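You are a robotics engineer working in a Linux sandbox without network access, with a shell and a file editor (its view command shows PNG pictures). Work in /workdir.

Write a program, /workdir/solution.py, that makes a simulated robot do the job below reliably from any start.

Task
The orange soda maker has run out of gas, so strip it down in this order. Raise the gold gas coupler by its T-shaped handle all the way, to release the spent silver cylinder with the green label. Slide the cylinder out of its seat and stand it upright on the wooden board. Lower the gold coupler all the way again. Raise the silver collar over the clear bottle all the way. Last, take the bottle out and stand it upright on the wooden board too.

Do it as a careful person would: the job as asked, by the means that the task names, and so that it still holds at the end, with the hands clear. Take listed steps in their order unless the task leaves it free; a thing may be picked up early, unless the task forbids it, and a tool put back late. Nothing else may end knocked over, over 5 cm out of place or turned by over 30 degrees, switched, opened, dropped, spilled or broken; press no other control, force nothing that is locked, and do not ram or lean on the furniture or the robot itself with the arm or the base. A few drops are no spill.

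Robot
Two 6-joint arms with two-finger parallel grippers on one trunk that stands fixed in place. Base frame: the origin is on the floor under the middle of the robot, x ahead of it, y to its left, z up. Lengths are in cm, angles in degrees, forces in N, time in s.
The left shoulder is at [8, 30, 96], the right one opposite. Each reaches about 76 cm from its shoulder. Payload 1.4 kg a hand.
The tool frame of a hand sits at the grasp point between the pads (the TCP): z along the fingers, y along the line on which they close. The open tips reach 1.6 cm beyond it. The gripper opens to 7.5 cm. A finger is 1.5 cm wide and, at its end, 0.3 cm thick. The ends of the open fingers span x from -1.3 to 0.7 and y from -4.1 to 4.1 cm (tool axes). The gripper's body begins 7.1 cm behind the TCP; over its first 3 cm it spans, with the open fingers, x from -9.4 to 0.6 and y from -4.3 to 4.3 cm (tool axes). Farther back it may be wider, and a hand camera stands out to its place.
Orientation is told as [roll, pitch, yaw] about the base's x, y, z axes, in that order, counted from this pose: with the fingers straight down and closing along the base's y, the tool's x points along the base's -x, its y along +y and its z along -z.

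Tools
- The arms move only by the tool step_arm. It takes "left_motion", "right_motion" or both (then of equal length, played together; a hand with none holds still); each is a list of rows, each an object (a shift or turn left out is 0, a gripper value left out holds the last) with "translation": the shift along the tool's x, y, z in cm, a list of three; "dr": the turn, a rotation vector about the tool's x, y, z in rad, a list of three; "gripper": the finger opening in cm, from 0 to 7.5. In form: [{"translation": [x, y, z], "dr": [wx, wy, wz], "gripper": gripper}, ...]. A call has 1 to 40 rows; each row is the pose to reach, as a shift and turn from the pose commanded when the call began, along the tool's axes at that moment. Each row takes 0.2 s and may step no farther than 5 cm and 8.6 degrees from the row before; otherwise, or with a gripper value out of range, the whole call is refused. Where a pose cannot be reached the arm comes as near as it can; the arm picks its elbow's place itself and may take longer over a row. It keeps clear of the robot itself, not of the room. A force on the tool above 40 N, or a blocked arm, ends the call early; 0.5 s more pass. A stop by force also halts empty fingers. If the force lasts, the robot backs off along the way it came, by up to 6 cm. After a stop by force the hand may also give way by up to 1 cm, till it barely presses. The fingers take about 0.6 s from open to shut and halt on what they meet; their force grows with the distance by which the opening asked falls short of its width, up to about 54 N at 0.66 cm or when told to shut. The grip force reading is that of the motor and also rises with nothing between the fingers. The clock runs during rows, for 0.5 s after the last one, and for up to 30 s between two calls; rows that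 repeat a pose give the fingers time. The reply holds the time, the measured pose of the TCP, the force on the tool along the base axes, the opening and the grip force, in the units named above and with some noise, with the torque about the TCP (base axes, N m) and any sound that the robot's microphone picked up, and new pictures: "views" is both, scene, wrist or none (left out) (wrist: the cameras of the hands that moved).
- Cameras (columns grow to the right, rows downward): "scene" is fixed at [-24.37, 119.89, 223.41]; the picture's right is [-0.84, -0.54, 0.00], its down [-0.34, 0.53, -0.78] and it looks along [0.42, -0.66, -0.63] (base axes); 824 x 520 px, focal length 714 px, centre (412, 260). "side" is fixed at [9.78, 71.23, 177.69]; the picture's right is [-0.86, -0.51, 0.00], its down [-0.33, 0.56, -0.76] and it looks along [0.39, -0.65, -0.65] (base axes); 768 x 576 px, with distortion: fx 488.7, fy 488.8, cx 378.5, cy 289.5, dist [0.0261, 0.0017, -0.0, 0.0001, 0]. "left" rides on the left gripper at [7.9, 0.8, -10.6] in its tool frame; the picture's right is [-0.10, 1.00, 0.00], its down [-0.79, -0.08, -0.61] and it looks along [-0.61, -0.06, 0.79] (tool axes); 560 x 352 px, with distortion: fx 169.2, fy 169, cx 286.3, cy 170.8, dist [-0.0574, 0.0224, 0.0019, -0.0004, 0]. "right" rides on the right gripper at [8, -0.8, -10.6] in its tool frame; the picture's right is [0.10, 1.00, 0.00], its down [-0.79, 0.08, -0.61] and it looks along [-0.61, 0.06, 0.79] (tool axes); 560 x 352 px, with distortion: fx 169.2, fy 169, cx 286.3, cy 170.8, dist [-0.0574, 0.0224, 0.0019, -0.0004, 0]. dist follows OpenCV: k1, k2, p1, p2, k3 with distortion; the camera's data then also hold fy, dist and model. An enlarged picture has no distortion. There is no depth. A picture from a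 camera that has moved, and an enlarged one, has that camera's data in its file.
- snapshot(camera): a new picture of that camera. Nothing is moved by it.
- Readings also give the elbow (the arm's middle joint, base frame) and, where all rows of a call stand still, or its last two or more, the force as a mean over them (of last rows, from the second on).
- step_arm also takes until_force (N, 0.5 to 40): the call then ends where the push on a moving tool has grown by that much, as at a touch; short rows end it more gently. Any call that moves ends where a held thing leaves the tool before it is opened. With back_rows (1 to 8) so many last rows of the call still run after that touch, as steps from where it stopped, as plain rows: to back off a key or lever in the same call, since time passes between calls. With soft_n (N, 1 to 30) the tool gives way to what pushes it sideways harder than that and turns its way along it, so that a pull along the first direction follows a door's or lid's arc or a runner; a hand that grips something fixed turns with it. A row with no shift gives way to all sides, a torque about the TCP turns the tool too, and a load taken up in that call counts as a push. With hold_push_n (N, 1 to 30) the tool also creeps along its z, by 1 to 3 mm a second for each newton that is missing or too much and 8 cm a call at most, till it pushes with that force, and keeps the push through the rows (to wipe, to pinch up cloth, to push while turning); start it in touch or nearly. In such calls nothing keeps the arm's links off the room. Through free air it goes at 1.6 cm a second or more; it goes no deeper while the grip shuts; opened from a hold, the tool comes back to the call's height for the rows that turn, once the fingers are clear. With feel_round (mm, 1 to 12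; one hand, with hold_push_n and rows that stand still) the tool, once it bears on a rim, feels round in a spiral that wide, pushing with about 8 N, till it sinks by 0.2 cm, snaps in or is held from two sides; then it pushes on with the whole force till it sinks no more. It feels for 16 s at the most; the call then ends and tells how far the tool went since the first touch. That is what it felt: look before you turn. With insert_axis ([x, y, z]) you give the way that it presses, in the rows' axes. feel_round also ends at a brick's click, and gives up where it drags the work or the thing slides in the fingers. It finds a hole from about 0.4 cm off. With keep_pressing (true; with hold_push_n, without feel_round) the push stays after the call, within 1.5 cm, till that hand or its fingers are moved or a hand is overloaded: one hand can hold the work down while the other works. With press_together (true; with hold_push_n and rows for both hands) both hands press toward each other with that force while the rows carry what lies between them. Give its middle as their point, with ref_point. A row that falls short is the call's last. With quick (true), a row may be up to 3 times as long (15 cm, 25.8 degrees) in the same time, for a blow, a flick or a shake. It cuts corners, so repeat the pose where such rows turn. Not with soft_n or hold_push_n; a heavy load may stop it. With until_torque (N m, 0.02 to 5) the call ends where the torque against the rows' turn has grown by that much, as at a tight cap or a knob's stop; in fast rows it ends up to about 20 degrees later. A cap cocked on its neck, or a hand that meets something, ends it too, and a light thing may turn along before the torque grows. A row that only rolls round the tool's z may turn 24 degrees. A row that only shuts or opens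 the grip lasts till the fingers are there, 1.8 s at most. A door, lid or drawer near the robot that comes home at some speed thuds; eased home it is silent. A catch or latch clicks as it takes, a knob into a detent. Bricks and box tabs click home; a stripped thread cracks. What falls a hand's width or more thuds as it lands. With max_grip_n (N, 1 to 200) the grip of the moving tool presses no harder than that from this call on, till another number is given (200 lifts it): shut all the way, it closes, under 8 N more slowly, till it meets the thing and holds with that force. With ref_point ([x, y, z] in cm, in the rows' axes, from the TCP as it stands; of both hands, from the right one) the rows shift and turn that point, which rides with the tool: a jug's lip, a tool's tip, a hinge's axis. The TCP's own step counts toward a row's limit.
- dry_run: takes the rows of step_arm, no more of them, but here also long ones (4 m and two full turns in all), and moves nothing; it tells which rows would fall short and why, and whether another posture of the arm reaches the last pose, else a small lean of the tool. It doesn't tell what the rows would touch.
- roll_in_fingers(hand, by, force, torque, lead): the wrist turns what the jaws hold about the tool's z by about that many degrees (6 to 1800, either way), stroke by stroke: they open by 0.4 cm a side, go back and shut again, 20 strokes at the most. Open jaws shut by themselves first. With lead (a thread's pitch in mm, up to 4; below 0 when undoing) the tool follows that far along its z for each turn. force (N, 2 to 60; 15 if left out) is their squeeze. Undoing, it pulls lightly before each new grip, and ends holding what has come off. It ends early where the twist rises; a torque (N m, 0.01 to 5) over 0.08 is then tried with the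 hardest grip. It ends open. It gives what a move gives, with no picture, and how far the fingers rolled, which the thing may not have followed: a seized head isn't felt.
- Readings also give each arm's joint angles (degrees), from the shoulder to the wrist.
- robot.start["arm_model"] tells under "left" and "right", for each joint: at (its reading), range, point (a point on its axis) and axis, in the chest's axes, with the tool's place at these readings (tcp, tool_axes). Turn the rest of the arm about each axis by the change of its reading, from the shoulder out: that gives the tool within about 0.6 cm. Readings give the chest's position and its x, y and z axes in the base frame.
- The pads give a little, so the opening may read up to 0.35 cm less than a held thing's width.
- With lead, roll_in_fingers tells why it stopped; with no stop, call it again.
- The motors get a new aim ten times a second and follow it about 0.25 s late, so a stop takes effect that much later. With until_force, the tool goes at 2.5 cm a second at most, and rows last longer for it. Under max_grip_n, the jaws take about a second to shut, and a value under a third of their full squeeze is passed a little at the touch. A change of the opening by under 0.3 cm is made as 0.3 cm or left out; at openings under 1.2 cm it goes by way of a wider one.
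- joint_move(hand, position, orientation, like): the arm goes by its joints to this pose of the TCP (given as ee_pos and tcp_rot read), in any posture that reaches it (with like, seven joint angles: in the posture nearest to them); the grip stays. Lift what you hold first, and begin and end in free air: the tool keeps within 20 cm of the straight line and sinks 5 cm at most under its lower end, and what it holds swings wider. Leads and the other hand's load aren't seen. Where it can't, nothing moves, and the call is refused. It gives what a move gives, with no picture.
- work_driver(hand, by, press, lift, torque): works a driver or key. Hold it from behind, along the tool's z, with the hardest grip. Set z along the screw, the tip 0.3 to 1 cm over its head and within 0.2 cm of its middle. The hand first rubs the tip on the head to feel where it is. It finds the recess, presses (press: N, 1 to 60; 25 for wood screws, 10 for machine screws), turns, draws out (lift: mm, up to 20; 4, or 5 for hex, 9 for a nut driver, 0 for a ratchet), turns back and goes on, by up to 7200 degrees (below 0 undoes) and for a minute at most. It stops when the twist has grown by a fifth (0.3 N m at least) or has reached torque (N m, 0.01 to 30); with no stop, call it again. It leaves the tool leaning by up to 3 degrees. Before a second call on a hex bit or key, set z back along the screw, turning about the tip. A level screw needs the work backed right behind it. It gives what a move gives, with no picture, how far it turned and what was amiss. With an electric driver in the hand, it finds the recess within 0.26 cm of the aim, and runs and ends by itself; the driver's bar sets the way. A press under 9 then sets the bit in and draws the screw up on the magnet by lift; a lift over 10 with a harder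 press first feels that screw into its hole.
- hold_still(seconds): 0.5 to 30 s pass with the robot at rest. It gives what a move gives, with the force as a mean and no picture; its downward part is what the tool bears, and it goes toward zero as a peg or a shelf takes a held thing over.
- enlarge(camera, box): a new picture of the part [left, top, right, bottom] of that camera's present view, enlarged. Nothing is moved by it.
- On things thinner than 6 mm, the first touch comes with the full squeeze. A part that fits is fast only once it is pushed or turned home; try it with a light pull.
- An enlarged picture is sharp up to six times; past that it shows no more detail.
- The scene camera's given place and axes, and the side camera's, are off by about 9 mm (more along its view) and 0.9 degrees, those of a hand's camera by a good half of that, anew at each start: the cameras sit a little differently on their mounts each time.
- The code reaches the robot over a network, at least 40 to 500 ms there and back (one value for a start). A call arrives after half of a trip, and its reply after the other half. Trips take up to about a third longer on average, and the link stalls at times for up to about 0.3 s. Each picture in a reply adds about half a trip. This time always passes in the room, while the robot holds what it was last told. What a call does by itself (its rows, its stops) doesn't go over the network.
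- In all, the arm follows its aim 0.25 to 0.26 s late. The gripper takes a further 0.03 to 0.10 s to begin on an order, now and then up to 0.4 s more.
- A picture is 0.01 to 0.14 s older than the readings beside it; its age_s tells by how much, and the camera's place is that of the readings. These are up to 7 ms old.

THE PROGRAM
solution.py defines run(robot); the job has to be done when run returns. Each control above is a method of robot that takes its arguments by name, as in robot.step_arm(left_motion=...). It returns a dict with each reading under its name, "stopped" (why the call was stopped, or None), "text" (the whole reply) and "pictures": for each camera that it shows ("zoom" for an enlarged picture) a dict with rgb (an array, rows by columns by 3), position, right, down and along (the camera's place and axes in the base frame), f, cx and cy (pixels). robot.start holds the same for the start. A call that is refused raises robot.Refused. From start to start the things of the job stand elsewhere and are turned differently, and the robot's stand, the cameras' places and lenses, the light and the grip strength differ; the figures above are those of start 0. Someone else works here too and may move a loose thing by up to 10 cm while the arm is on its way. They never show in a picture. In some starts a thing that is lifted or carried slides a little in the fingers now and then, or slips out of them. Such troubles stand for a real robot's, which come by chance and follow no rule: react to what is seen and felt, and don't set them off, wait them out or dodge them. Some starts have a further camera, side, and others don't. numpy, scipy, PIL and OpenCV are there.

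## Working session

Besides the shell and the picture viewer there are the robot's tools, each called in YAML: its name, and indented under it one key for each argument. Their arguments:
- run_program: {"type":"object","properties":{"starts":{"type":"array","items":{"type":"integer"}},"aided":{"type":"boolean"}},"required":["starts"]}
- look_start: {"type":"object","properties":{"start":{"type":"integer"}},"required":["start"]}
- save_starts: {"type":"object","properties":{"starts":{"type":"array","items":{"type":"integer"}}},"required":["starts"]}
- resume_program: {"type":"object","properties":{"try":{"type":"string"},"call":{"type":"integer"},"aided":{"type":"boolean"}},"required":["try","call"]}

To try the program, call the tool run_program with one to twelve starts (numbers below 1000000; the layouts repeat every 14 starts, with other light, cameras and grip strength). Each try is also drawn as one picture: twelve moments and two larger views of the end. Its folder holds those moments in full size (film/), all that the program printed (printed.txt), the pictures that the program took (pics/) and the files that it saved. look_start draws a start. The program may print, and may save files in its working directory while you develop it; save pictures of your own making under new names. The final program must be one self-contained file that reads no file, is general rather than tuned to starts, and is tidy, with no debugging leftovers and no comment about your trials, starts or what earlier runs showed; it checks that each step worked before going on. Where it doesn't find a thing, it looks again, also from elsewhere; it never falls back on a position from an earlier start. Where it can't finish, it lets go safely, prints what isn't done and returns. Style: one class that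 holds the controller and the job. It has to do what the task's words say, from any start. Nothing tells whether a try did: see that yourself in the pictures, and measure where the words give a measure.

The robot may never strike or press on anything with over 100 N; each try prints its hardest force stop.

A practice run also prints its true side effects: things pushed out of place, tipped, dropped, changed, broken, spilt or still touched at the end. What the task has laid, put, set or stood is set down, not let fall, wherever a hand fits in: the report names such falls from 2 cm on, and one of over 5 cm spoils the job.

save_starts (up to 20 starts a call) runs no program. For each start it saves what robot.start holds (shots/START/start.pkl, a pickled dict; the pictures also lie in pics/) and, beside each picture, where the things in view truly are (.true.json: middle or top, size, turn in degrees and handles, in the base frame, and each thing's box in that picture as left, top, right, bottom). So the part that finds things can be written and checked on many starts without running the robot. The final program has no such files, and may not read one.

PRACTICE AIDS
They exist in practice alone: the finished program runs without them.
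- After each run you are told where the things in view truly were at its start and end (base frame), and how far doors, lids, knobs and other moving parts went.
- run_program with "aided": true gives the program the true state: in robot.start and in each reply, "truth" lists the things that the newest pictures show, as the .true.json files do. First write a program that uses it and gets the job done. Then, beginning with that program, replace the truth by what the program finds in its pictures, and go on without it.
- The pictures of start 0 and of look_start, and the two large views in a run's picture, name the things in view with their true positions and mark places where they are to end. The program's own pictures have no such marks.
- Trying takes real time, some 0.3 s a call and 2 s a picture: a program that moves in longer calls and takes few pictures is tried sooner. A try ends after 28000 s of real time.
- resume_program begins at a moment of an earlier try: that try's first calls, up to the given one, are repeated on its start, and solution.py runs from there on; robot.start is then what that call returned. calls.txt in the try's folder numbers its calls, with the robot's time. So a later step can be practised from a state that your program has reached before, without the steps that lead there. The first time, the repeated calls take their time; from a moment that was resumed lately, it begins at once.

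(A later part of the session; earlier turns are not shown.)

```bash
cd /workdir; cat solution.py | sed -n 1,520p
```

```text
"""Strip down the soda maker: gas coupler up, cylinder onto the board, coupler down,
collar up, bottle onto the board.

Things are found by fitting the outlines of solid models to the pictures. The job is
planned in the machine's frame: the origin lies on the worktop under the machine's middle,
x points away from the robot, y towards the bottle's side and z up. Lengths are in cm.
"""
import re
from contextlib import suppress
from functools import partial

import cv2
import numpy as np
from scipy.linalg import expm
from scipy.spatial import ConvexHull
from scipy.spatial.transform import Rotation

X, Y, Z = np.eye(3)

# The things of the job, in the machine's frame.
PLATE_SIZE = np.array([14.0, 25.0, 1.6])
PLATE_TOP = PLATE_SIZE[2]
SEAT = {"cylinder": np.array([0.0, -8.5, PLATE_TOP]), "bottle": np.array([0.0, 6.2, PLATE_TOP])}
SEAT_RANGE = {"cylinder": 5.0, "bottle": 1.5}  # within which a standing thing can only be in its seat
CYLINDER_HEIGHT = 27.2
BOARD_SIZE = np.array([36.0, 25.0, 2.2])
TRAVEL = {"coupler": 5.2, "collar": 4.5}
BODY_POINTS = np.array([[x, -2, z] for x in (-3, 3) for z in range(6, 32, 4)]
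                       + [[x, y, 35] for x in (-3, 0, 3) for y in range(-3, 11, 3)])
GRIP_RANGE = {"coupler": (0.65, 1.75), "collar": (0.65, 1.75), "column": (4.8, 6.5),
              "cylinder": (5.3, 6.3), "bottle": (3.55, 4.55)}
FOOT_RADIUS = {"cylinder": 2.9, "bottle": 3.9}
GRASP_HEIGHT = {"cylinder": 14.4, "bottle": 21.2}
# Where a hand stops to look on its way in: the distance left, and how far it dips for that.
STOPS = {"coupler": ((10, 0), (5, 0)), "collar": ((10, 0), (5, 0)), "column": ((12, 20), (5, 0)),
         "cylinder": ((14, 20), (7, 0)), "bottle": ((13, 0), (6.5, 0))}
OPENING = {"coupler": (3.6, 3.0), "collar": (3.6, 3.0), "column": (7.2, 7.2),  # going in, going out
           "cylinder": (7.5, 7.5), "bottle": (6.0, 7.5)}
SQUEEZE = {"bottle": 25}
SHUT = {"cylinder": 4.6}  # the full squeeze, yet too wide to catch its valve should it slip
USUAL_WEIGHT = {"cylinder": 13.6, "bottle": 2.1}  # N, as the arm's sag shows it
OUTSIDE = np.array([-10.0, -17.5, 3.0])  # where the cylinder is clear of the machine
BOTTLE_OUT = np.array([-4.4, 8.8, 3.5])  # where the bottle is clear of the collar
COLUMN_HOLD = np.array([-3.2, -1.75, 12.5])
WAYSIDE = np.array([-10.9, 7.0, 0.0])  # where the right hand leaves the cylinder for the left one
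BOARD_PLACE = {"cylinder": np.array([8.0, 41.0, 2.2]), "bottle": np.array([-7.0, 25.0, 2.2])}
WORK_AREA = np.array([[x, y, 0] for x in (-26, 24) for y in (-24, 60)]
                     + [[x, y, 38] for x in (-14, 10) for y in (-20, 45)])
MOST_SHIFT = 13.0  # by which a loose thing may be found moved
MOST_DRIFT = 2.5  # by which the machine may be left slid out of its place
EASING = 6.0  # N of the machine's weight that a hand takes to slide it
# Where the machine is looked for, in the base frame.
WORKTOP_SPOTS = np.array([[x, y, 91.0] for x in range(30, 95, 2) for y in range(-55, 55, 2)])

# Outline of one open finger as the hand's camera sees it, in the tool's frame.
FINGER_OUTLINE = np.array([[-3.65, 3.75, -3.0], [-2.35, 3.75, -1.0], [-0.61, 3.75, 1.29],
                           [0.5, 3.75, 1.23], [0.55, 3.95, 1.23], [0.6, 4.13, 0.0],
                           [0.6, 4.41, -1.5], [0.6, 5.05, -3.0]])
OPEN = 7.5
WRIST = np.array([-4.3, 0.0, -16.7])  # where the last two joints' axes cross, in the tool's frame
WRIST_LINK = 7.4  # from there back to the forearm's end
SHOULDER_OUT, SHOULDER_UP = 2.0, 4.1  # from the arm's first joint to its second
EASY_SPAN, FULL_SPAN = 49.0, 51.3  # of upper arm and forearm
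REACH = 76.0
JOINT_ERROR = np.array([0.7, 1.5, 0.0, 1.8, 1.8, 1.3, 3.5])  # degrees by which a reading may be off
JOINT_STIFFNESS = 100 * np.array([80, 80, np.inf, 80, 40, 10, 10])  # N cm per radian
MOST_FORCE = 36.0
MOST_STRAIN = 24.0  # how far a steadying hand's aim may lie below it
FAIR_FIT, GOOD_FIT, FIRM_FIT, CLOSE_FIT = 0.25, 0.4, 0.45, 0.55  # shares of an outline that lie on edges
LIKELY, SURE = 0.53, 0.66


class Setback(Exception):
    """A step did not go as planned and has to be begun anew."""


# ---------------------------------------------------------------- geometry

def unit(vector):
    return vector / np.linalg.norm(vector)


def frame(position=(0, 0, 0), rotation=None):
    pose = np.eye(4)
    pose[:3, 3] = position
    if rotation is not None:
        pose[:3, :3] = rotation
    return pose


def apply(pose, points):
    return np.asarray(points, float) @ pose[:3, :3].T + pose[:3, 3]


def turn(axis, degrees):
    return Rotation.from_rotvec(np.radians(degrees) * np.asarray(axis, float)).as_matrix()


def rotvec(rotation):
    return Rotation.from_matrix(rotation).as_rotvec()


def difference(start, end):
    """The shift and the turn that lead from one pose to another."""
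    return np.r_[end[:3, 3] - start[:3, 3], rotvec(end[:3, :3] @ start[:3, :3].T)]


def nudged(pose, change):
    return frame(pose[:3, 3] + change[:3], Rotation.from_rotvec(change[3:]).as_matrix() @ pose[:3, :3])


def row(step):
    return {"translation": step[:3, 3].tolist(), "dr": rotvec(step[:3, :3]).tolist()}


def hand_axes(yaw, dip=0.0, roll=0.0):
    """Tool axes with the fingers along yaw, dipped by dip; at roll 0 the camera hangs below."""
    return turn(Z, yaw) @ turn(Y, dip) @ turn(X, roll) @ turn(Y, 90)


def heading(yaw, descent=0.0):
    return turn(Z, yaw) @ X - descent * Z


def grid(half, spacing):
    """Level offsets that fill a square."""
    ticks = np.arange(-half, half + spacing / 2, spacing)
    return np.array([[x, y, 0.0] for x in ticks for y in ticks])


def beyond(pose, size, points):
    """How far points lie outside the footprint of a slab; negative inside it."""
    return (np.abs(apply(np.linalg.inv(pose), points)[..., :2]) - size[:2] / 2).max(axis=-1)


def shifts(spread, axes=(X, Y, Z)):
    """Twists of the shifts that a fit may make, each as long as its likely size."""
    return [np.r_[spread * axis, 0, 0, 0] for axis in axes]


def turns(degrees, pivot, axes=(X, Y, Z)):
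    """Twists of the turns about a pivot that a fit may make."""
    return [np.radians(degrees) * np.r_[np.cross(pivot, axis), axis] for axis in axes]


def motion_of(twist):
    matrix = np.zeros((4, 4))
    matrix[:3, :3] = np.cross(np.eye(3), twist[3:])
    matrix[:3, 3] = twist[:3]
    return expm(matrix)


# ---------------------------------------------------------------- solid models

def solid(points, colour=None):
    """A convex solid; one with a colour guides the coarse search of a fit."""
    planes = np.unique(ConvexHull(points).equations.round(4), axis=0)
    return {"points": np.asarray(points, float), "planes": planes, "colour": colour}


def box(low, high, radius, colour=None):
    low, high = np.array(low, float), np.array(high, float)
    octant = np.sin(np.pi / 8 * np.array([[i, j, 4 - i - j] for i in range(5) for j in range(5 - i)]))
    octant /= np.linalg.norm(octant, axis=1, keepdims=True)
    corner = (high - low) / 2 - radius + radius * octant
    signs = [(a, b, c) for a in (-1, 1) for b in (-1, 1) for c in (-1, 1)]
    return solid(np.vstack([(low + high) / 2 + corner * sign for sign in signs]), colour)


def lathe(profile, colour=None):
    """A round solid about z, from pairs of radius and height."""
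    angle = np.linspace(0, 2 * np.pi, 32, endpoint=False)
    ring = np.c_[np.cos(angle), np.sin(angle), 0 * angle]
    return solid(np.vstack([radius * ring + height * Z for radius, height in profile]), colour)


def placed(solids, pose):
    inverse = np.linalg.inv(pose)
    return [dict(s, points=apply(pose, s["points"]), planes=s["planes"] @ inverse) for s in solids]


PLATE = box(PLATE_SIZE * [-0.5, -0.5, 0], PLATE_SIZE * [0.5, 0.5, 1], 0.5)
BODY = [box([-4.5, -4.5, 1.6], [4.5, 0.75, 31.6], 1.1, "orange"),
        box([-5.17, -4.5, 31.55], [5.17, 11.15, 37.0], 1.7, "orange"),
        box([-1.56, -10.1, 36.1], [1.56, -4.6, 37.0], 0.2),
        *placed([lathe([(3.38, 0.0), (3.38, 3.3)])], frame(SEAT["cylinder"]))]
SLIDERS = {"coupler": [box([-7.96, -9.57, 29.25], [-1.4, -7.43, 30.35], 0.4, "black"),
                       *placed([lathe([(1.38, 26.25), (1.38, 28.8)])], frame(SEAT["cylinder"]))],
           "collar": [box([-1.8, 8.8, 24.77], [1.8, 13.5, 25.86], 0.4, "black"),
                      *placed([lathe([(2.5, 22.7), (2.7, 23.0), (2.7, 24.75), (2.5, 25.05)])],
                              frame(SEAT["bottle"]))]}
LOOSE = {"cylinder": [lathe([(2.92, 8.0), (2.92, 15.5)], "green"),
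                      lathe([(2.9, 0.0), (2.9, 22.0), (1.24, 25.05)]),
                      lathe([(0.85, 25.05), (0.85, CYLINDER_HEIGHT)])],
         "bottle": [lathe([(3.9, 0.0), (3.9, 14.05), (2.04, 20.5)]),
                    lathe([(2.04, 20.5), (2.04, 22.5)])]}
BOARD = [box(BOARD_SIZE * [-0.5, -0.5, 0], BOARD_SIZE * [0.5, 0.5, 1], 0.6, "wood")]


def gripper_hulls(opening):
    """Corner points of the two fingers and of the gripper's body, in the tool's frame."""
    finger = np.array([[0.7, 0, 1.4], [-0.7, 0, 1.4], [0.7, 0.3, 1.4], [0.7, 2.7, -5.5],
                       [0.7, 0, -6], [-6, 0, -6], [-6, 1.5, -6]]) + opening / 2 * Y
    body = [[x, y, z] for x in (-9.4, -0.5) for y in (-5, 5) for z in (-6, -12)]
    return [finger, finger * [1, -1, 1], np.array(body, float)]


# ---------------------------------------------------------------- pictures

def ramp(value, low, high):
    return np.clip((value - low) / (high - low), 0, 1)


def make_view(picture):
    """A picture with its camera's pose and with a map for each colour that is looked for."""
    rgb = cv2.GaussianBlur(picture["rgb"].astype(np.float32), (0, 0), 0.7)
    red, green, blue = np.moveaxis(rgb, 2, 0)
    log = np.log(rgb + 15)
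    light = log.mean(axis=2)
    usual = np.median(light)
    redness = (red - green) / (red + 10)
    yellowness = np.log((green + 8) / (blue + 8)) - 0.6 * np.log((red + 8) / (green + 8))
    axes = np.column_stack([picture["right"], picture["down"], picture["along"]])
    return {"pose": frame(picture["position"], Rotation.from_matrix(axes).as_matrix()),
            "focal": np.array([picture["f"], picture.get("fy", picture["f"])]),
            "centre": np.array([picture["cx"], picture["cy"]]) - 0.5,
            "dist": picture.get("dist", np.zeros(5)),
            "log": log,
            "clear": np.ones(light.shape, np.float32),
            "orange": ramp(redness, 0.33, 0.55),
            "green": ramp((np.minimum(green, 1.4 * blue) - red) / (green + 10), 0.05, 0.35),
            "wood": (ramp(yellowness, 0.04, 0.16) * ramp(light - usual, -0.4, 0.0)
                     * ramp(redness, 0.45, 0.35)),
            "black": ramp(light - usual, 0.3, -0.9) * ramp(redness, 0.5, 0.3)}


def in_camera(view, points):
    return (points - view["pose"][:3, 3]) @ view["pose"][:3, :3]


def project(view, points):
    local = in_camera(view, points)
    x, y = np.clip(local[:, :2] / np.maximum(local[:, 2:], 0.1), -3, 3).T
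    k1, k2, p1, p2, k3 = view["dist"]
    r2 = x * x + y * y
    gain = 1 + r2 * (k1 + r2 * (k2 + r2 * k3))
    bent = np.c_[x * gain + 2 * p1 * x * y + p2 * (r2 + 2 * x * x),
                 y * gain + 2 * p2 * x * y + p1 * (r2 + 2 * y * y)]
    return bent * view["focal"] + view["centre"]


def read(image, pixels, outside=0.0):
    """An image's values at an array of pixels of two or three dimensions."""
    values = cv2.remap(image, np.array(pixels, np.float32, ndmin=3), None, cv2.INTER_LINEAR,
                       borderMode=cv2.BORDER_CONSTANT, borderValue=outside)
    return values[0] if pixels.ndim == 2 else values


def hidden(points, eye, blocker, margin):
    """Which points lie in or behind a solid, grown by a margin, as seen from the eye."""
    normals, offsets = blocker["planes"][:, :3], blocker["planes"][:, 3]
    slope = (points - eye) @ normals.T
    crossing = (margin - offsets - normals @ eye) / np.where(np.abs(slope) < 1e-9, 1e-9, slope)
    enter = np.where(slope < 0, crossing, -np.inf).max(axis=1)
    leave = np.where(slope > 0, crossing, np.inf).min(axis=1)
    return (enter < leave) & (enter < 1) & (leave > 0)


def outline(view, solids, blockers=(), spacing=0.5):
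    """The visible points of the solids' outlines, their directions and their colours."""
    eye = view["pose"][:3, 3]
    points, tangents, colours = [np.zeros((0, 3))], [np.zeros((0, 3))], []
    for part in solids:
        local = in_camera(view, part["points"])
        ahead = local[:, 2] > 1
        if ahead.sum() < 8:
            continue
        corners = part["points"][ahead][ConvexHull(local[ahead, :2] / local[ahead, 2:]).vertices]
        sides = np.roll(corners, -1, axis=0) - corners
        lengths = np.linalg.norm(sides, axis=1)
        ends = np.cumsum(lengths)
        along = np.arange(spacing / 2, ends[-1], spacing)
        side = np.searchsorted(ends, along)
        tangent = sides[side] / lengths[side, None]
        point = corners[side] + tangent * (along - ends[side] + lengths[side])[:, None]
        seen = read(view["clear"], project(view, point)) > 0.99
        for other in [*solids, *blockers]:
            if other is not part and seen.any():
                margin = -0.1 if part["colour"] == "green" else 0.1
                seen[seen] = ~hidden(point[seen], eye, other, margin)
        points.append(point[seen])
        tangents.append(tangent[seen])
        colours += [part["colour"]] * int(seen.sum())
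    return np.vstack(points), np.vstack(tangents), np.array(colours, object)


def linearise(view, points, tangents, twists):
    """Pixels, outward normals, pixels per cm and the pixels' change under each twist."""
    pixels = project(view, points)
    along = project(view, points + 0.01 * tangents) - pixels
    normals = along[:, ::-1] * [1, -1] / np.maximum(np.linalg.norm(along, axis=1, keepdims=True), 1e-9)
    scale = view["focal"][0] / in_camera(view, points)[:, 2]
    change = [(project(view, points + 1e-3 * (t[:3] + np.cross(t[3:], points))) - pixels) / 1e-3
              for t in twists]
    return pixels, normals, scale, np.array(change)


def search_colours(view, outline_, twists, amounts, spread, band):
    """The step in the twists that best puts each colour inside its outline and not outside."""
    points, tangents, colours = outline_
    pixels, normals, scale, change = linearise(view, points, tangents, twists)
    reach = np.maximum(band * scale, 1.5)
    maps = {}
    for colour in set(colours) - {None}:
        blurred = cv2.GaussianBlur(view[colour], (0, 0), 0.6 * float(np.median(reach)))
        maps[colour] = np.where(view["clear"] > 0, blurred, np.nan).astype(np.float32)
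    random = np.random.default_rng(0)
    mean, cover = np.zeros(len(twists)), spread ** 2 * np.eye(len(twists))
    for _ in range(8):
        steps = random.multivariate_normal(mean, cover, 400)
        score = -0.002 * len(points) * ((amounts + steps) ** 2).sum(axis=1) / np.sqrt(len(twists))
        for colour, image in maps.items():
            own = colours == colour
            moved = pixels[own] + np.tensordot(steps, change[:, own], 1)
            out = normals[own] * reach[own, None]
            score += np.nansum(read(image, moved - out, np.nan) - read(image, moved + out, np.nan), axis=1)
        best = steps[np.argsort(score)[-40:]]
        mean, cover = best.mean(axis=0), 0.15 * cover + np.atleast_2d(np.cov(best.T))
    return mean


def nearest_edges(view, pixels, normals, window, darker_inside=False):
    """For each pixel: how far along its normal the strongest edge lies, and whether there is one."""
    ticks = np.linspace(-1, 1, 25)
    line = pixels[:, None] + (window[:, None] * ticks)[..., None] * normals[:, None]
    step = read(view["log"], line + normals[:, None]) - read(view["log"], line - normals[:, None])
    strength = step.mean(axis=2) * np.sqrt(3) if darker_inside else np.linalg.norm(step, axis=2)
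    peak = np.argmax(strength * (1 - 0.3 * ticks ** 2), axis=1)
    inner = np.clip(peak, 1, len(ticks) - 2)
    before, top, after = (strength[np.arange(len(peak)), inner + k] for k in (-1, 0, 1))
    fine = np.clip(0.5 * (before - after) / np.minimum(before - 2 * top + after, -1e-6), -0.5, 0.5)
    return window * (ticks[inner] + fine * (ticks[1] - ticks[0])), (peak == inner) & (top > 0.1)


def fit(view, trace, twists, bands=(1.2, 0.5), windows=(0.6, 0.45, 0.3, 0.3, 0.25), darker_inside=False):
    """Move a model by the given twists until its outline lies on the picture's edges.

    trace(view) gives the model's outline. Returns the model's motion and the share of the
    outline that then has an edge right on it.
    """
    twists = np.array(twists)
    amounts, share = np.zeros(len(twists)), 0.0
    for stage, size in enumerate([*bands, *windows]):
        moved = dict(view, pose=motion_of(-amounts @ twists) @ view["pose"])
        points, tangents, colours = trace(moved)
        if len(points) < 12:
            return np.eye(4), 0.0
        if stage < len(bands):
            amounts += search_colours(moved, (points, tangents, colours), twists, amounts,
                                      1.3 if stage == 0 else 0.5, size)
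            continue
        pixels, normals, scale, change = linearise(moved, points, tangents, twists)
        window = np.maximum(size * scale, 2.0 + 2 * size)
        offset, found = nearest_edges(moved, pixels, normals, window, darker_inside)
        slopes = (change * normals).sum(axis=2).T
        step = np.zeros(len(twists))
        for _ in range(4):
            misfit = (offset - slopes @ step) / (0.4 * window)
            weight = found / (1 + misfit ** 2) ** 2 / (0.8 ** 2 + (0.1 * scale) ** 2)
            step = np.linalg.solve(slopes.T @ (slopes * weight[:, None]) + np.eye(len(twists)),
                                   slopes.T @ (weight * offset) - amounts)
        amounts += step
        share = np.mean(found & (np.abs(offset - slopes @ step) < np.maximum(0.12 * scale, 0.8)))
    return motion_of(amounts @ twists), share


def fit_solids(view, solids, twists, blockers=(), **stages):
    return fit(view, lambda moved: outline(moved, solids, blockers), twists, **stages)


def best_fit(view, solids, twists, blockers=()):
    """The best of the fits that begin with a wide, a narrow and no search for the colours."""
    return max((fit_solids(view, solids, twists, blockers, bands=bands) for bands in ((), (0.5,), (1.2, 0.5))),
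               key=lambda result: result[1])


def edge_maps(view):
    """For each of twelve directions, a map of where the picture changes just along it."""
    if "edges" not in view:
        across, down = (cv2.Sobel(view["log"], cv2.CV_32F, *order) / 4 for order in ((1, 0), (0, 1)))
        steps = [np.linalg.norm(float(np.cos(angle)) * across + float(np.sin(angle)) * down, axis=2)
                 for angle in np.radians(np.arange(0, 180, 15))]
        view["edges"] = np.array([cv2.dilate(ramp(steps[k] - 3 * steps[k - 6], 0.02, 0.08), np.ones((3, 3)))
                                  for k in range(12)])
    return view["edges"]


def evidence(view, solids, blockers, offsets):
    """How well the picture shows the solids' outline at some offsets from their place, and how much of it."""
    points, tangents, colours = outline(view, solids, blockers)
    if len(points) < 12:
        return np.zeros(len(offsets)), 0.0
    normals = linearise(view, points, tangents, [])[1]
    direction = np.round(np.degrees(np.arctan2(normals[:, 1], normals[:, 0])) / 15).astype(int) % 12
    pixels = project(view, (offsets[:, None] + points).reshape(-1, 3)).reshape(len(offsets), -1, 2)
    columns, rows = np.moveaxis(np.clip(pixels + 0.5, 0, np.array(view["clear"].shape[::-1]) - 1).astype(int), 2, 0)
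    score = edge_maps(view)[direction, rows, columns]
    inside, outside = (pixels + side * 2.5 * normals for side in (-1, 1))
    score -= (colours == "green") * 0.6 * (1 - read(view["green"], inside))
    score -= (colours == "black") * 0.6 * (read(view["log"], inside) > read(view["log"], outside)).mean(axis=2)
    whole = sum(np.ptp(part["points"], axis=0).sum() for part in solids)
    return (score * read(view["clear"], pixels)).mean(axis=1), min(1.0, 0.5 * len(points) / whole)


def finger_outline(_view):
    """Points along the outlines of both open fingers, in the tool's frame."""
    sides = np.diff(FINGER_OUTLINE, axis=0)
    points = np.vstack([FINGER_OUTLINE[:-1] + share * sides for share in np.arange(0.1, 1, 0.2)])
    tangents = np.tile(sides / np.linalg.norm(sides, axis=1, keepdims=True), (5, 1))
    return (np.vstack([points, points * [1, -1, 1]]), np.vstack([tangents, tangents * [-1, 1, -1]]),
            np.array(["black"] * 2 * len(points), object))


def mask_gripper(view, mount, opening):
    """Mark the part of a hand camera's picture that its own gripper covers."""
    own = dict(view, pose=mount)
    for corners in gripper_hulls(opening):
        hull = cv2.convexHull(project(own, corners).round().astype(np.int32))
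        cv2.fillConvexPoly(view["clear"], hull, 0.0)
    view["clear"] = cv2.erode(view["clear"], np.ones((7, 7)), borderValue=0.0)


def orangeness(view, points):
    """How orange the picture is, on average, over each set of points."""
    pixels = project(view, points.reshape(-1, 3)).reshape(*points.shape[:-1], 2)
    return read(view["orange"], pixels).mean(axis=-1)


def guess_machine(view):
    """Poses in the base frame at which the picture's orange patches could be the machine."""
    contents = [part for name, seat in SEAT.items() for part in placed(LOOSE[name], frame(seat))]
    score = orangeness(view, WORKTOP_SPOTS[:, None] + BODY_POINTS)
    for _ in range(3):
        spot = WORKTOP_SPOTS[np.argmax(score)]
        score[np.linalg.norm(WORKTOP_SPOTS - spot, axis=1) < 10] = 0
        twists = shifts(3, (X, Y)) + shifts(1.2, [Z]) + turns(4, spot, [Z]) + turns(0.6, spot)
        for yaw in (0, -15, 15):
            guess = frame(spot, turn(Z, yaw))
            pose = fit_solids(view, placed(BODY[:2], guess), twists, placed(contents, guess),
                              bands=(2.0, 1.0, 0.5))[0] @ guess
            if orangeness(view, apply(pose, BODY_POINTS)) > 0.2:
                yield pose


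def search_board(view, blockers, centre, radius):
    """The board's likeliest pose within a radius of a place, and how well it fits the picture."""
    spots = (grid(60, 1.0) + [0, 25, BOARD_SIZE[2]]).reshape(121, 121, 3)
    wood = read(view["wood"], project(view, spots.reshape(-1, 3))).reshape(121, 121)
    possible = np.linalg.norm((spots - centre)[..., :2], axis=2) < radius
    cover, pose = -np.inf, None
    for yaw in range(0, 180, 6):
        outside = beyond(frame(rotation=turn(Z, yaw)), BOARD_SIZE, grid(26, 1.0)).reshape(53, 53)
        kernel = (outside < 0) - 1.3 * ((outside > 0) & (outside < 4))
        score = possible * cv2.filter2D(wood, -1, kernel, borderType=cv2.BORDER_CONSTANT) / np.prod(BOARD_SIZE[:2])
        if score.max() > cover:
            cover, pose = score.max(), frame(spots.reshape(-1, 3)[score.argmax()] * [1, 1, 0], turn(Z, yaw))
    motion, share = fit_solids(view, placed(BOARD, pose), shifts(2, (X, Y)) + turns(5, pose[:3, 3], [Z]),
                               blockers)
    return motion @ pose, min(1.5 * cover, share)


def search_standing(views, name, near, ground, blockers):
    """The likeliest foot of an upright thing around a place, and how well the views show it there."""
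    feet = ground(near + grid(14.85, 0.3)).reshape(100, 100, 3)
    shown, in_view = np.zeros((100, 100)), np.full((100, 100), 0.2)
    for view in views:
        score, part = np.zeros((2, 100, 100))
        for tile in [np.s_[i:i + 20, j:j + 20] for i in range(0, 100, 20) for j in range(0, 100, 20)]:
            middle = feet[tile][10, 10]
            scores, part[tile] = evidence(view, placed(LOOSE[name], frame(middle)), blockers,
                                          feet[tile].reshape(-1, 3) - middle)
            score[tile] = scores.reshape(20, 20)
        shown += part * (score + cv2.dilate(score, np.ones((3, 3)))) / 2
        in_view += part
    quality = shown / in_view
    for blocker in blockers:
        distance = ((feet + 12 * Z) @ blocker["planes"][:, :3].T + blocker["planes"][:, 3]).max(axis=2)
        quality[distance < FOOT_RADIUS[name] - 0.5] = 0
    best = np.argmax(quality - 0.005 * np.linalg.norm(feet - near, axis=2))
    return feet.reshape(-1, 3)[best], quality.ravel()[best]


# ---------------------------------------------------------------- the controller and the job

class SodaMakerJob:
    SIDE = {"left": 1, "right": -1}
    # For each slider: the hand that works it, its grips on the lowered handle, and its way there.
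    HANDLE = {"coupler": ("right", [frame([-4.4, -8.5, 29.8], hand_axes(55, 0, -90))], heading(55)),
              "collar": ("left", [frame([0.0, 12.9, 25.3], hand_axes(yaw, 0, 90)) for yaw in (-68, -60, -52)],
                         heading(-35))}
    NO_ERROR = np.zeros(10)  # of the seven joints' readings, and of the machine's place
    MOST_ROUNDS = 16

    def __init__(self, robot):
        self.robot = robot
        self.reading = dict(robot.start)
        self.aim = {hand: self.read_pose(hand) for hand in self.SIDE}
        self.error = dict.fromkeys(self.SIDE, self.NO_ERROR)
        self.bearings = dict(self.error)
        self.mount = {hand: self.calibrate(hand) for hand in self.SIDE}
        self.parked = set()
        self.adrift = set()
        self.way_out = {}
        self.on_column = {}
        self.sight = {}
        self.machine = None
        self.drift = np.zeros(3)  # how far the machine has slid while a hand held its column
        self.board = None
        self.raised = dict.fromkeys(TRAVEL, 0.0)
        self.effort = dict.fromkeys(TRAVEL, 6.0)
```

```bash
cd /workdir; cat solution.py | sed -n 520,900p
```

```text
        self.effort = dict.fromkeys(TRAVEL, 6.0)
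        self.standing = dict(SEAT)
        self.unseen = set()
        self.held = {}
        self.weight = dict(USUAL_WEIGHT)

    # ------------------------------------------------------------ where the hands are

    def read_pose(self, hand):
        angles = Rotation.from_euler("xyz", self.reading[hand + "_tcp_rot"], degrees=True)
        return frame(self.reading[hand + "_ee_pos"], angles.as_matrix() @ np.diag([-1, 1, -1]))

    def joint_twists(self, hand, angles):
        """Each joint's twist per degree, and the arm's whole motion from its model's posture."""
        model, motion, twists = self.robot.start["arm_model"][hand], np.eye(4), []
        for point, axis, zero, angle in zip(model["point"], model["axis"], model["at"], angles):
            point = apply(motion, np.add(point, self.reading["chest position"]))
            twists.append(turns(1, point, [motion[:3, :3] @ axis])[0])
            motion = motion_of((angle - zero) * twists[-1]) @ motion
        return np.array(twists), motion

    def posture(self, hand, pose):
        """The joint angles for a pose in the base frame, and how each joint moves the tool there."""
        angles = np.array(self.reading[hand + "_joint angles"])
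        twists, motion = self.joint_twists(hand, angles)
        tool = np.linalg.inv(motion) @ self.read_pose(hand)
        for _ in range(12):
            now = motion @ tool
            jacobian = np.c_[twists[:, :3] + np.cross(twists[:, 3:], now[:3, 3]), twists[:, 3:]]
            change = np.linalg.lstsq(jacobian.T, difference(now, pose), rcond=1e-4)[0]
            if np.abs(change).max() < 0.1:
                break
            angles = angles + change * min(1, 15 / np.abs(change).max())
            twists, motion = self.joint_twists(hand, angles)
        return angles, jacobian

    def bend(self, hand, angles, change):
        """The tool's motion when the joints turn on from some angles."""
        return self.joint_twists(hand, angles + change)[1] @ np.linalg.inv(self.joint_twists(hand, angles)[1])

    def pose(self, hand):
        """The hand's pose in the machine's frame, freed of the errors that its camera has seen."""
        error = self.error[hand]
        true = self.bend(hand, self.reading[hand + "_joint angles"], error[:7]) @ self.read_pose(hand)
        return np.linalg.inv(self.machine) @ frame(error[7:]) @ true

    def yaw(self, hand):
        x, y = self.pose(hand)[:2, 2]
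        return np.degrees(np.arctan2(y, x))

    def from_above(self, hand):
        """The hand's place and yaw on the worktop."""
        return frame(self.pose(hand)[:3, 3] * [1, 1, 0], turn(Z, self.yaw(hand)))

    def told_pose(self, hand, pose):
        """What the hand's readings will be at a pose in the machine's frame."""
        error = self.error[hand]
        true = frame(-error[7:]) @ self.machine @ pose
        if np.linalg.norm(self.span(hand, true)) > FULL_SPAN + 2:
            raise Setback(f"a place lies beyond the {hand} hand's reach")
        return self.bend(hand, self.posture(hand, true)[0], -error[:7]) @ true

    def correct(self, hand, true_pose):
        """Lay the gap between the hand's believed and true pose to its likeliest causes."""
        sizes = np.r_[JOINT_ERROR, 1.2, 1.2, 1.2]
        effects = sizes[:, None] * np.vstack([self.posture(hand, self.read_pose(hand))[1], shifts(1)])
        for _ in range(3):
            gap = difference(self.machine @ self.pose(hand), self.machine @ true_pose)
            spread = effects.T @ effects + np.diag([0.1, 0.1, 0.1, 0.005, 0.005, 0.005]) ** 2
            self.error[hand] = self.error[hand] + sizes * (effects @ np.linalg.solve(spread, gap))

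    def first_joint(self, hand):
        return np.add(self.robot.start["arm_model"][hand]["point"][0], self.reading["chest position"])

    def span(self, hand, pose):
        """The line from the shoulder to the forearm's end for a pose in the base frame."""
        wrist = apply(pose, WRIST) - self.first_joint(hand)
        outward = unit(wrist * [1, 1, 0])
        link = WRIST_LINK * unit((pose[:3, 2] @ outward) * outward + pose[2, 2] * Z)
        return wrist - link - SHOULDER_OUT * outward - SHOULDER_UP * Z

    def within_reach(self, hand, pose):
        """A pose in the base frame, drawn in as far as the stretched arm needs."""
        span = self.span(hand, pose)
        return frame(min(0, FULL_SPAN - np.linalg.norm(span)) * unit(span)) @ pose

    def easiest(self, hand, grips, rise=0.0):
        """The first grip at which the hand can rise without the arm being stretched, or else the last."""
        spans = [np.linalg.norm(self.span(hand, self.machine @ frame(rise * Z) @ grip)) for grip in grips]
        return next((grip for grip, span in zip(grips, spans) if span < EASY_SPAN), grips[-1])

    def shoulder(self, hand):
        """The place of the arm's first joint in the machine's frame."""
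        return apply(np.linalg.inv(self.machine), self.first_joint(hand))

    def facing(self, hand, place):
        """The yaw at which the hand points from its shoulder to a place."""
        x, y, _ = place - self.shoulder(hand)
        return np.degrees(np.arctan2(y, x))

    def strained(self, hand, pose, force):
        """The aim that keeps the soft arm at a pose in the base frame while it presses with a force."""
        angles, jacobian = self.posture(hand, pose)
        torques = np.degrees(jacobian[:, :3]) @ force
        return self.bend(hand, angles, np.degrees(torques / JOINT_STIFFNESS)) @ pose

    def sag(self, hand):
        """How far the hand sinks for each newton that it bears."""
        pose = self.read_pose(hand)
        return (self.strained(hand, pose, Z) - pose)[2, 3]

    def load(self, hand):
        """The weight that the hand bears, by how far it hangs below its aim."""
        return (self.aim[hand] - self.read_pose(hand))[2, 3] / self.sag(hand)

    # ------------------------------------------------------------ moving

    def step(self, rows, **options):
        reply = self.robot.step_arm(**{hand + "_motion": rows[hand] for hand in rows}, **options)
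        self.reading.update(reply)
        return reply

    def steer(self, routes, pace=3.0, spin=7.0):
        """Lead the aim of one hand, or of both in step, through poses in the base frame."""
        paths = {hand: [self.aim[hand]] for hand in routes}
        for goals in zip(*routes.values()):
            legs = [difference(paths[hand][-1], goal) for hand, goal in zip(routes, goals)]
            count = 1 + int(max(max(np.linalg.norm(leg[:3]) / pace, np.linalg.norm(leg[3:]) / np.radians(spin))
                                for leg in legs))
            for (hand, path), leg in zip(paths.items(), legs):
                path += [self.within_reach(hand, nudged(path[-1], leg * k / count)) for k in range(1, count + 1)]
        for first in range(1, len(next(iter(paths.values()))), 40):
            rows = {hand: [row(np.linalg.inv(self.aim[hand]) @ pose) for pose in path[first:first + 40]]
                    for hand, path in paths.items()}
            reply = self.step(rows)
            short = re.search(r"as far as the arm can: row (\d+)", reply["text"])
            for hand, path in paths.items():
                done = int(short[1]) if short else len(rows[hand])
                self.aim[hand] = self.read_pose(hand) if reply["stopped"] else path[first - 1 + done]
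            if short or reply["stopped"]:
                self.adrift.update(paths)
                raise Setback(reply["stopped"] or "a pose was out of reach")

    def travel(self, hand, *poses, **speeds):
        """Move through poses in the machine's frame, making up for the hand's present lag."""
        self.unpark(hand)
        lag = difference(self.read_pose(hand), self.aim[hand])
        self.steer({hand: [nudged(self.told_pose(hand, pose), lag) for pose in poses]}, **speeds)

    def reach(self, hand, goal, within=(0.2, 0.3), slack=np.inf, **speeds):
        """Travel, then take up what friction and load leave of the way, on the level and in height."""
        for _ in range(4):
            self.travel(hand, goal, **speeds)
            miss = difference(self.pose(hand), goal)
            level = np.linalg.norm(miss[:2])
            if level > slack:
                raise Setback(f"something holds the {hand} hand back")
            if level < within[0] and abs(miss[2]) < within[1] and np.linalg.norm(miss[3:]) < np.radians(1.5):
                break
            slack, speeds = min(slack, max(1.2, level)), {"pace": 1.0}

    def hop(self, hand, *stages):
        """Move through stages of (pose, upward force, rows) in a single call.

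        Under a heavy load the soft arm hangs too far below its aim to rest in the air,
        so such a move has to lead from one support to the next without a break.
        """
        pose, force, aims = self.pose(hand), self.load(hand), []
        for goal, final_force, count in stages:
            for share in np.arange(1, count + 1) / count:
                between = self.told_pose(hand, nudged(pose, share * difference(pose, goal)))
                aims.append(self.strained(hand, between, (force + share * (final_force - force)) * Z))
            pose, force = goal, final_force
        self.steer({hand: aims}, pace=4.9, spin=8.4)

    def relax(self, *hands):
        self.steer({hand: [self.read_pose(hand)] for hand in hands}, pace=1.5)

    def set_fingers(self, hand, opening, force=200):
        if abs(self.reading[hand + "_grip_width"] - opening) > 0.1:
            self.step({hand: [{"gripper": opening}]}, max_grip_n=force)

    def grips(self, hand, name, leeway=0.0):
        """Whether the fingers stand as far apart as they do on a thing."""
        least, most = GRIP_RANGE[name]
        return least - leeway < self.reading[hand + "_grip_width"] < most + leeway

    def let_go(self, hand):
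        """Open the fingers and draw back the way they came in."""
        opening, back = self.way_out[hand]
        if hand in self.on_column:
            self.drift = self.drift + self.slid(hand)
            del self.on_column[hand]
        self.set_fingers(hand, opening)
        self.held.pop(hand, None)
        self.travel(hand, self.pose(hand) @ frame(back), pace=1.5)
        del self.way_out[hand]

    def ready_pose(self, hand):
        """A pose clear of the worktop, from which the hand's camera overlooks the job."""
        return frame([30, 35 * self.SIDE[hand], 114], hand_axes(-20 * self.SIDE[hand], 38))

    def park_pose(self, hand):
        """A pose to the side, where the arm hides nothing from the fixed cameras."""
        return frame([13, 64 * self.SIDE[hand], 102], hand_axes(78 * self.SIDE[hand], 60))

    def anchor(self, hand):
        """Command the parked hand's pose outright, since a stop leaves its aim only roughly known."""
        pose = self.aim[hand]
        angles = Rotation.from_matrix(pose[:3, :3] @ np.diag([-1, 1, -1])).as_euler("xyz", degrees=True)
        self.reading.update(self.robot.joint_move(hand=hand, position=pose[:3, 3].tolist(), orientation=angles.tolist(),
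                                                  like=list(self.reading[hand + "_joint angles"])))
        self.adrift.remove(hand)

    def park(self, *hands):
        routes = {hand: [self.ready_pose(hand), self.park_pose(hand)] for hand in hands if hand not in self.parked}
        if routes:
            self.steer(routes)
        for hand in routes:
            self.parked.add(hand)
            self.error[hand] = self.bearings[hand]
            if hand in self.adrift:
                self.anchor(hand)

    def unpark(self, hand):
        if hand in self.parked:
            self.parked.remove(hand)
            self.steer({hand: [self.ready_pose(hand)]}, pace=4.0, spin=8.0)

    # ------------------------------------------------------------ what is known of the scene

    def seated(self, name):
        return name in self.standing and np.linalg.norm(self.standing[name] - SEAT[name]) < SEAT_RANGE[name]

    def position(self, name):
        """How far a slider, a loose thing or the column is from where its model has it."""
        return self.standing.get(name, self.raised.get(name, 0.0) * Z)

    def scene(self, without=None):
        """The solids that may hide something; the clear bottle hides nothing."""
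        solids = list(BODY)
        for name, model in {**SLIDERS, "cylinder": LOOSE["cylinder"]}.items():
            if name != without and name in {**self.raised, **self.standing}:
                solids += placed(model, frame(self.position(name)))
        return solids

    def fit_machine(self, view, twists):
        """Fit the machine, with those of its parts whose place is sure, to a view."""
        solids, blockers = [PLATE, *BODY], []
        for name, height in self.raised.items():
            if height in (0, TRAVEL[name]):
                solids += placed(SLIDERS[name], frame(height * Z))
        if np.array_equal(self.standing.get("cylinder"), SEAT["cylinder"]):
            solids += placed(LOOSE["cylinder"], frame(SEAT["cylinder"]))
        elif "cylinder" in self.standing:
            blockers = placed(LOOSE["cylinder"], frame(self.standing["cylinder"]))
        return best_fit(view, solids, twists, blockers)

    def ground(self, points):
        """Points brought to the level of what lies below them: board, machine's plate or worktop."""
        points = np.array(points, float)
        points[..., 2] = np.maximum(PLATE_TOP * (beyond(np.eye(4), PLATE_SIZE, points) < 0),
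                                    BOARD_SIZE[2] * (beyond(self.board, BOARD_SIZE, points) < 0))
        return points

    def on_board(self, name, foot):
        return beyond(self.board, BOARD_SIZE, foot) < -FOOT_RADIUS[name]

    def board_places(self):
        """Places well within the board that the left hand reaches."""
        xs, ys = (np.linspace(6.5 - half, half - 6.5, 25) for half in BOARD_SIZE[:2] / 2)
        places = apply(self.board, [[x, y, BOARD_SIZE[2]] for x in xs for y in ys])
        radius = np.linalg.norm((places - self.shoulder("left"))[:, :2], axis=1)
        return places[radius < max(63, radius.min() + 1)]

    def place_for(self, name):
        """The place on the board for a thing: near the one wished for, and clear of the other thing."""
        places = self.board_places()
        cost = np.linalg.norm(places - BOARD_PLACE[name], axis=1)
        for other, foot in self.standing.items():
            if other != name:
                cost += 5 * np.maximum(15 - np.linalg.norm(places - foot, axis=1), 0)
        return places[cost.argmin()]

    # ------------------------------------------------------------ seeing with the hands

    def calibrate(self, hand):
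        """Where the hand's camera truly sits on the tool, from the sight of the open fingers."""
        view = make_view(self.robot.start["pictures"][hand])
        view["pose"] = np.linalg.inv(self.read_pose(hand)) @ view["pose"]
        twists = shifts(0.5) + turns(0.25, view["pose"][:3, 3])
        motion, _ = fit(view, finger_outline, twists, bands=(0.3, 0.15),
                        windows=(0.25, 0.2, 0.1, 0.1), darker_inside=True)
        return np.linalg.inv(motion) @ view["pose"]

    def hand_view(self, hand, pose=None):
        view = make_view(self.step({hand: [{}]}, views="wrist")["pictures"][hand])
        view["pose"] = (self.pose(hand) if pose is None else pose) @ self.mount[hand]
        mask_gripper(view, self.mount[hand], self.reading[hand + "_grip_width"])
        return view

    def locate(self, hand, doubt):
        """Correct the hand's pose by its camera's view of the machine."""
        view, pose = self.hand_view(hand), self.pose(hand)
        motion, share = self.fit_machine(view, shifts(0.8 * doubt) + turns(1.8 * doubt, pose[:3, 3]))
        if share < GOOD_FIT:
            raise Setback(f"the {hand} hand's camera does not see the machine where it was")
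        self.correct(hand, np.linalg.inv(motion) @ pose)
        return dict(view, pose=np.linalg.inv(motion) @ view["pose"])

    def overview(self, hand):
        """Take the hand's bearings from a place where its camera sees the whole machine."""
        side = self.SIDE[hand]
        self.travel(hand, frame([-21, 17 * side - 2, 20], hand_axes(-28 * side, 25)))
        self.set_fingers(hand, OPEN)
        self.bearings[hand] = self.NO_ERROR
        view = self.locate(hand, 2.0)
        self.bearings[hand] = self.error[hand]
        return view

    def find_slider(self, view, name):
        """How far a view shows a slider to be raised."""
        others = self.scene(name)
        guess = max(np.linspace(0, TRAVEL[name], 25), key=lambda height: evidence(
            view, placed(SLIDERS[name], frame(height * Z)), others, grid(0.15, 0.15))[0].mean())
        motion, _ = fit_solids(view, placed(SLIDERS[name], frame(guess * Z)),
                               shifts(0.3, [Z]) + shifts(0.15, (X, Y)), others, bands=())
        return guess + motion[2, 3]

    def find_cylinder(self, hand, doubt):
        """See from close by where the cylinder stands, and by it how high and how level the hand is."""
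        view, pose, foot = self.hand_view(hand), self.pose(hand), self.standing["cylinder"]
        others, offsets = self.scene("cylinder"), grid(3 * doubt, 0.25)
        scores, _ = evidence(view, placed(LOOSE["cylinder"], frame(foot)), others, offsets)
        foot = foot + offsets[np.argmax(scores - 0.02 * np.linalg.norm(offsets, axis=1))]
        twists = shifts(0.8, (X, Y)) + shifts(0.6 * doubt, [Z]) + turns(2 * doubt, pose[:3, 3], (X, Y))
        motion, share = best_fit(view, placed(LOOSE["cylinder"], frame(foot)), twists, others)
        if share < GOOD_FIT:
            raise Setback("the cylinder does not stand where it was")
        true = np.linalg.inv(motion) @ pose
        shift = (pose - true)[:3, 3] * [1, 1, 0]
        self.correct(hand, frame(shift) @ true)
        self.standing["cylinder"] = foot + shift
        if self.seated("cylinder"):
            self.unseen.remove("cylinder")
            raise Setback("the cylinder is back in its seat")

    def look_at(self, hand, name, doubt):
        """See just how the hand lies to what it is about to grasp."""
        if name == "cylinder" and not self.seated(name):
            self.find_cylinder(hand, doubt)
            return
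        view = self.locate(hand, doubt)
        if name == "bottle":
            foot, across = self.standing[name], self.pose(hand)[:3, 1] * [1, 1, 0]
            motion, share = fit_solids(view, placed(LOOSE[name], frame(foot)), shifts(0.5, [across]),
                                       self.scene(), bands=())
            if share < FAIR_FIT:
                raise Setback("the bottle does not stand where it was")
            self.standing[name] = apply(motion, foot)
        elif name in self.raised and self.raised[name] not in (0, TRAVEL[name]):
            self.raised[name] = self.find_slider(view, name)

    def find_held(self, hand):
        """See how the held thing sits in the fingers."""
        name, seat = self.held[hand]
        view, pose = self.hand_view(hand), self.pose(hand)
        down, closing, ahead = pose[:3, :3].T
        twists = (shifts(0.8, [down]) + shifts(0.3, [ahead]) + shifts(0.15, [closing])
                  + turns(4, pose[:3, 3], [closing]) + turns(1.5, pose[:3, 3], [ahead]))
        motion, share = best_fit(view, placed(LOOSE[name], pose @ seat), twists)
        if share > GOOD_FIT:
            change = difference(pose, motion @ pose)
            change[3:] *= max(0, 1 - np.radians(4) / np.linalg.norm(change[3:]))
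            self.held[hand] = (name, np.linalg.inv(pose) @ nudged(pose, change) @ seat)

    # ------------------------------------------------------------ surveying the worktop

    def move_frame(self, machine):
        """Take a new pose for the machine; what stands apart from it stays where it is."""
        machine = frame(machine[:3, 3], turn(Z, np.degrees(rotvec(machine[:3, :3])[2])))
```

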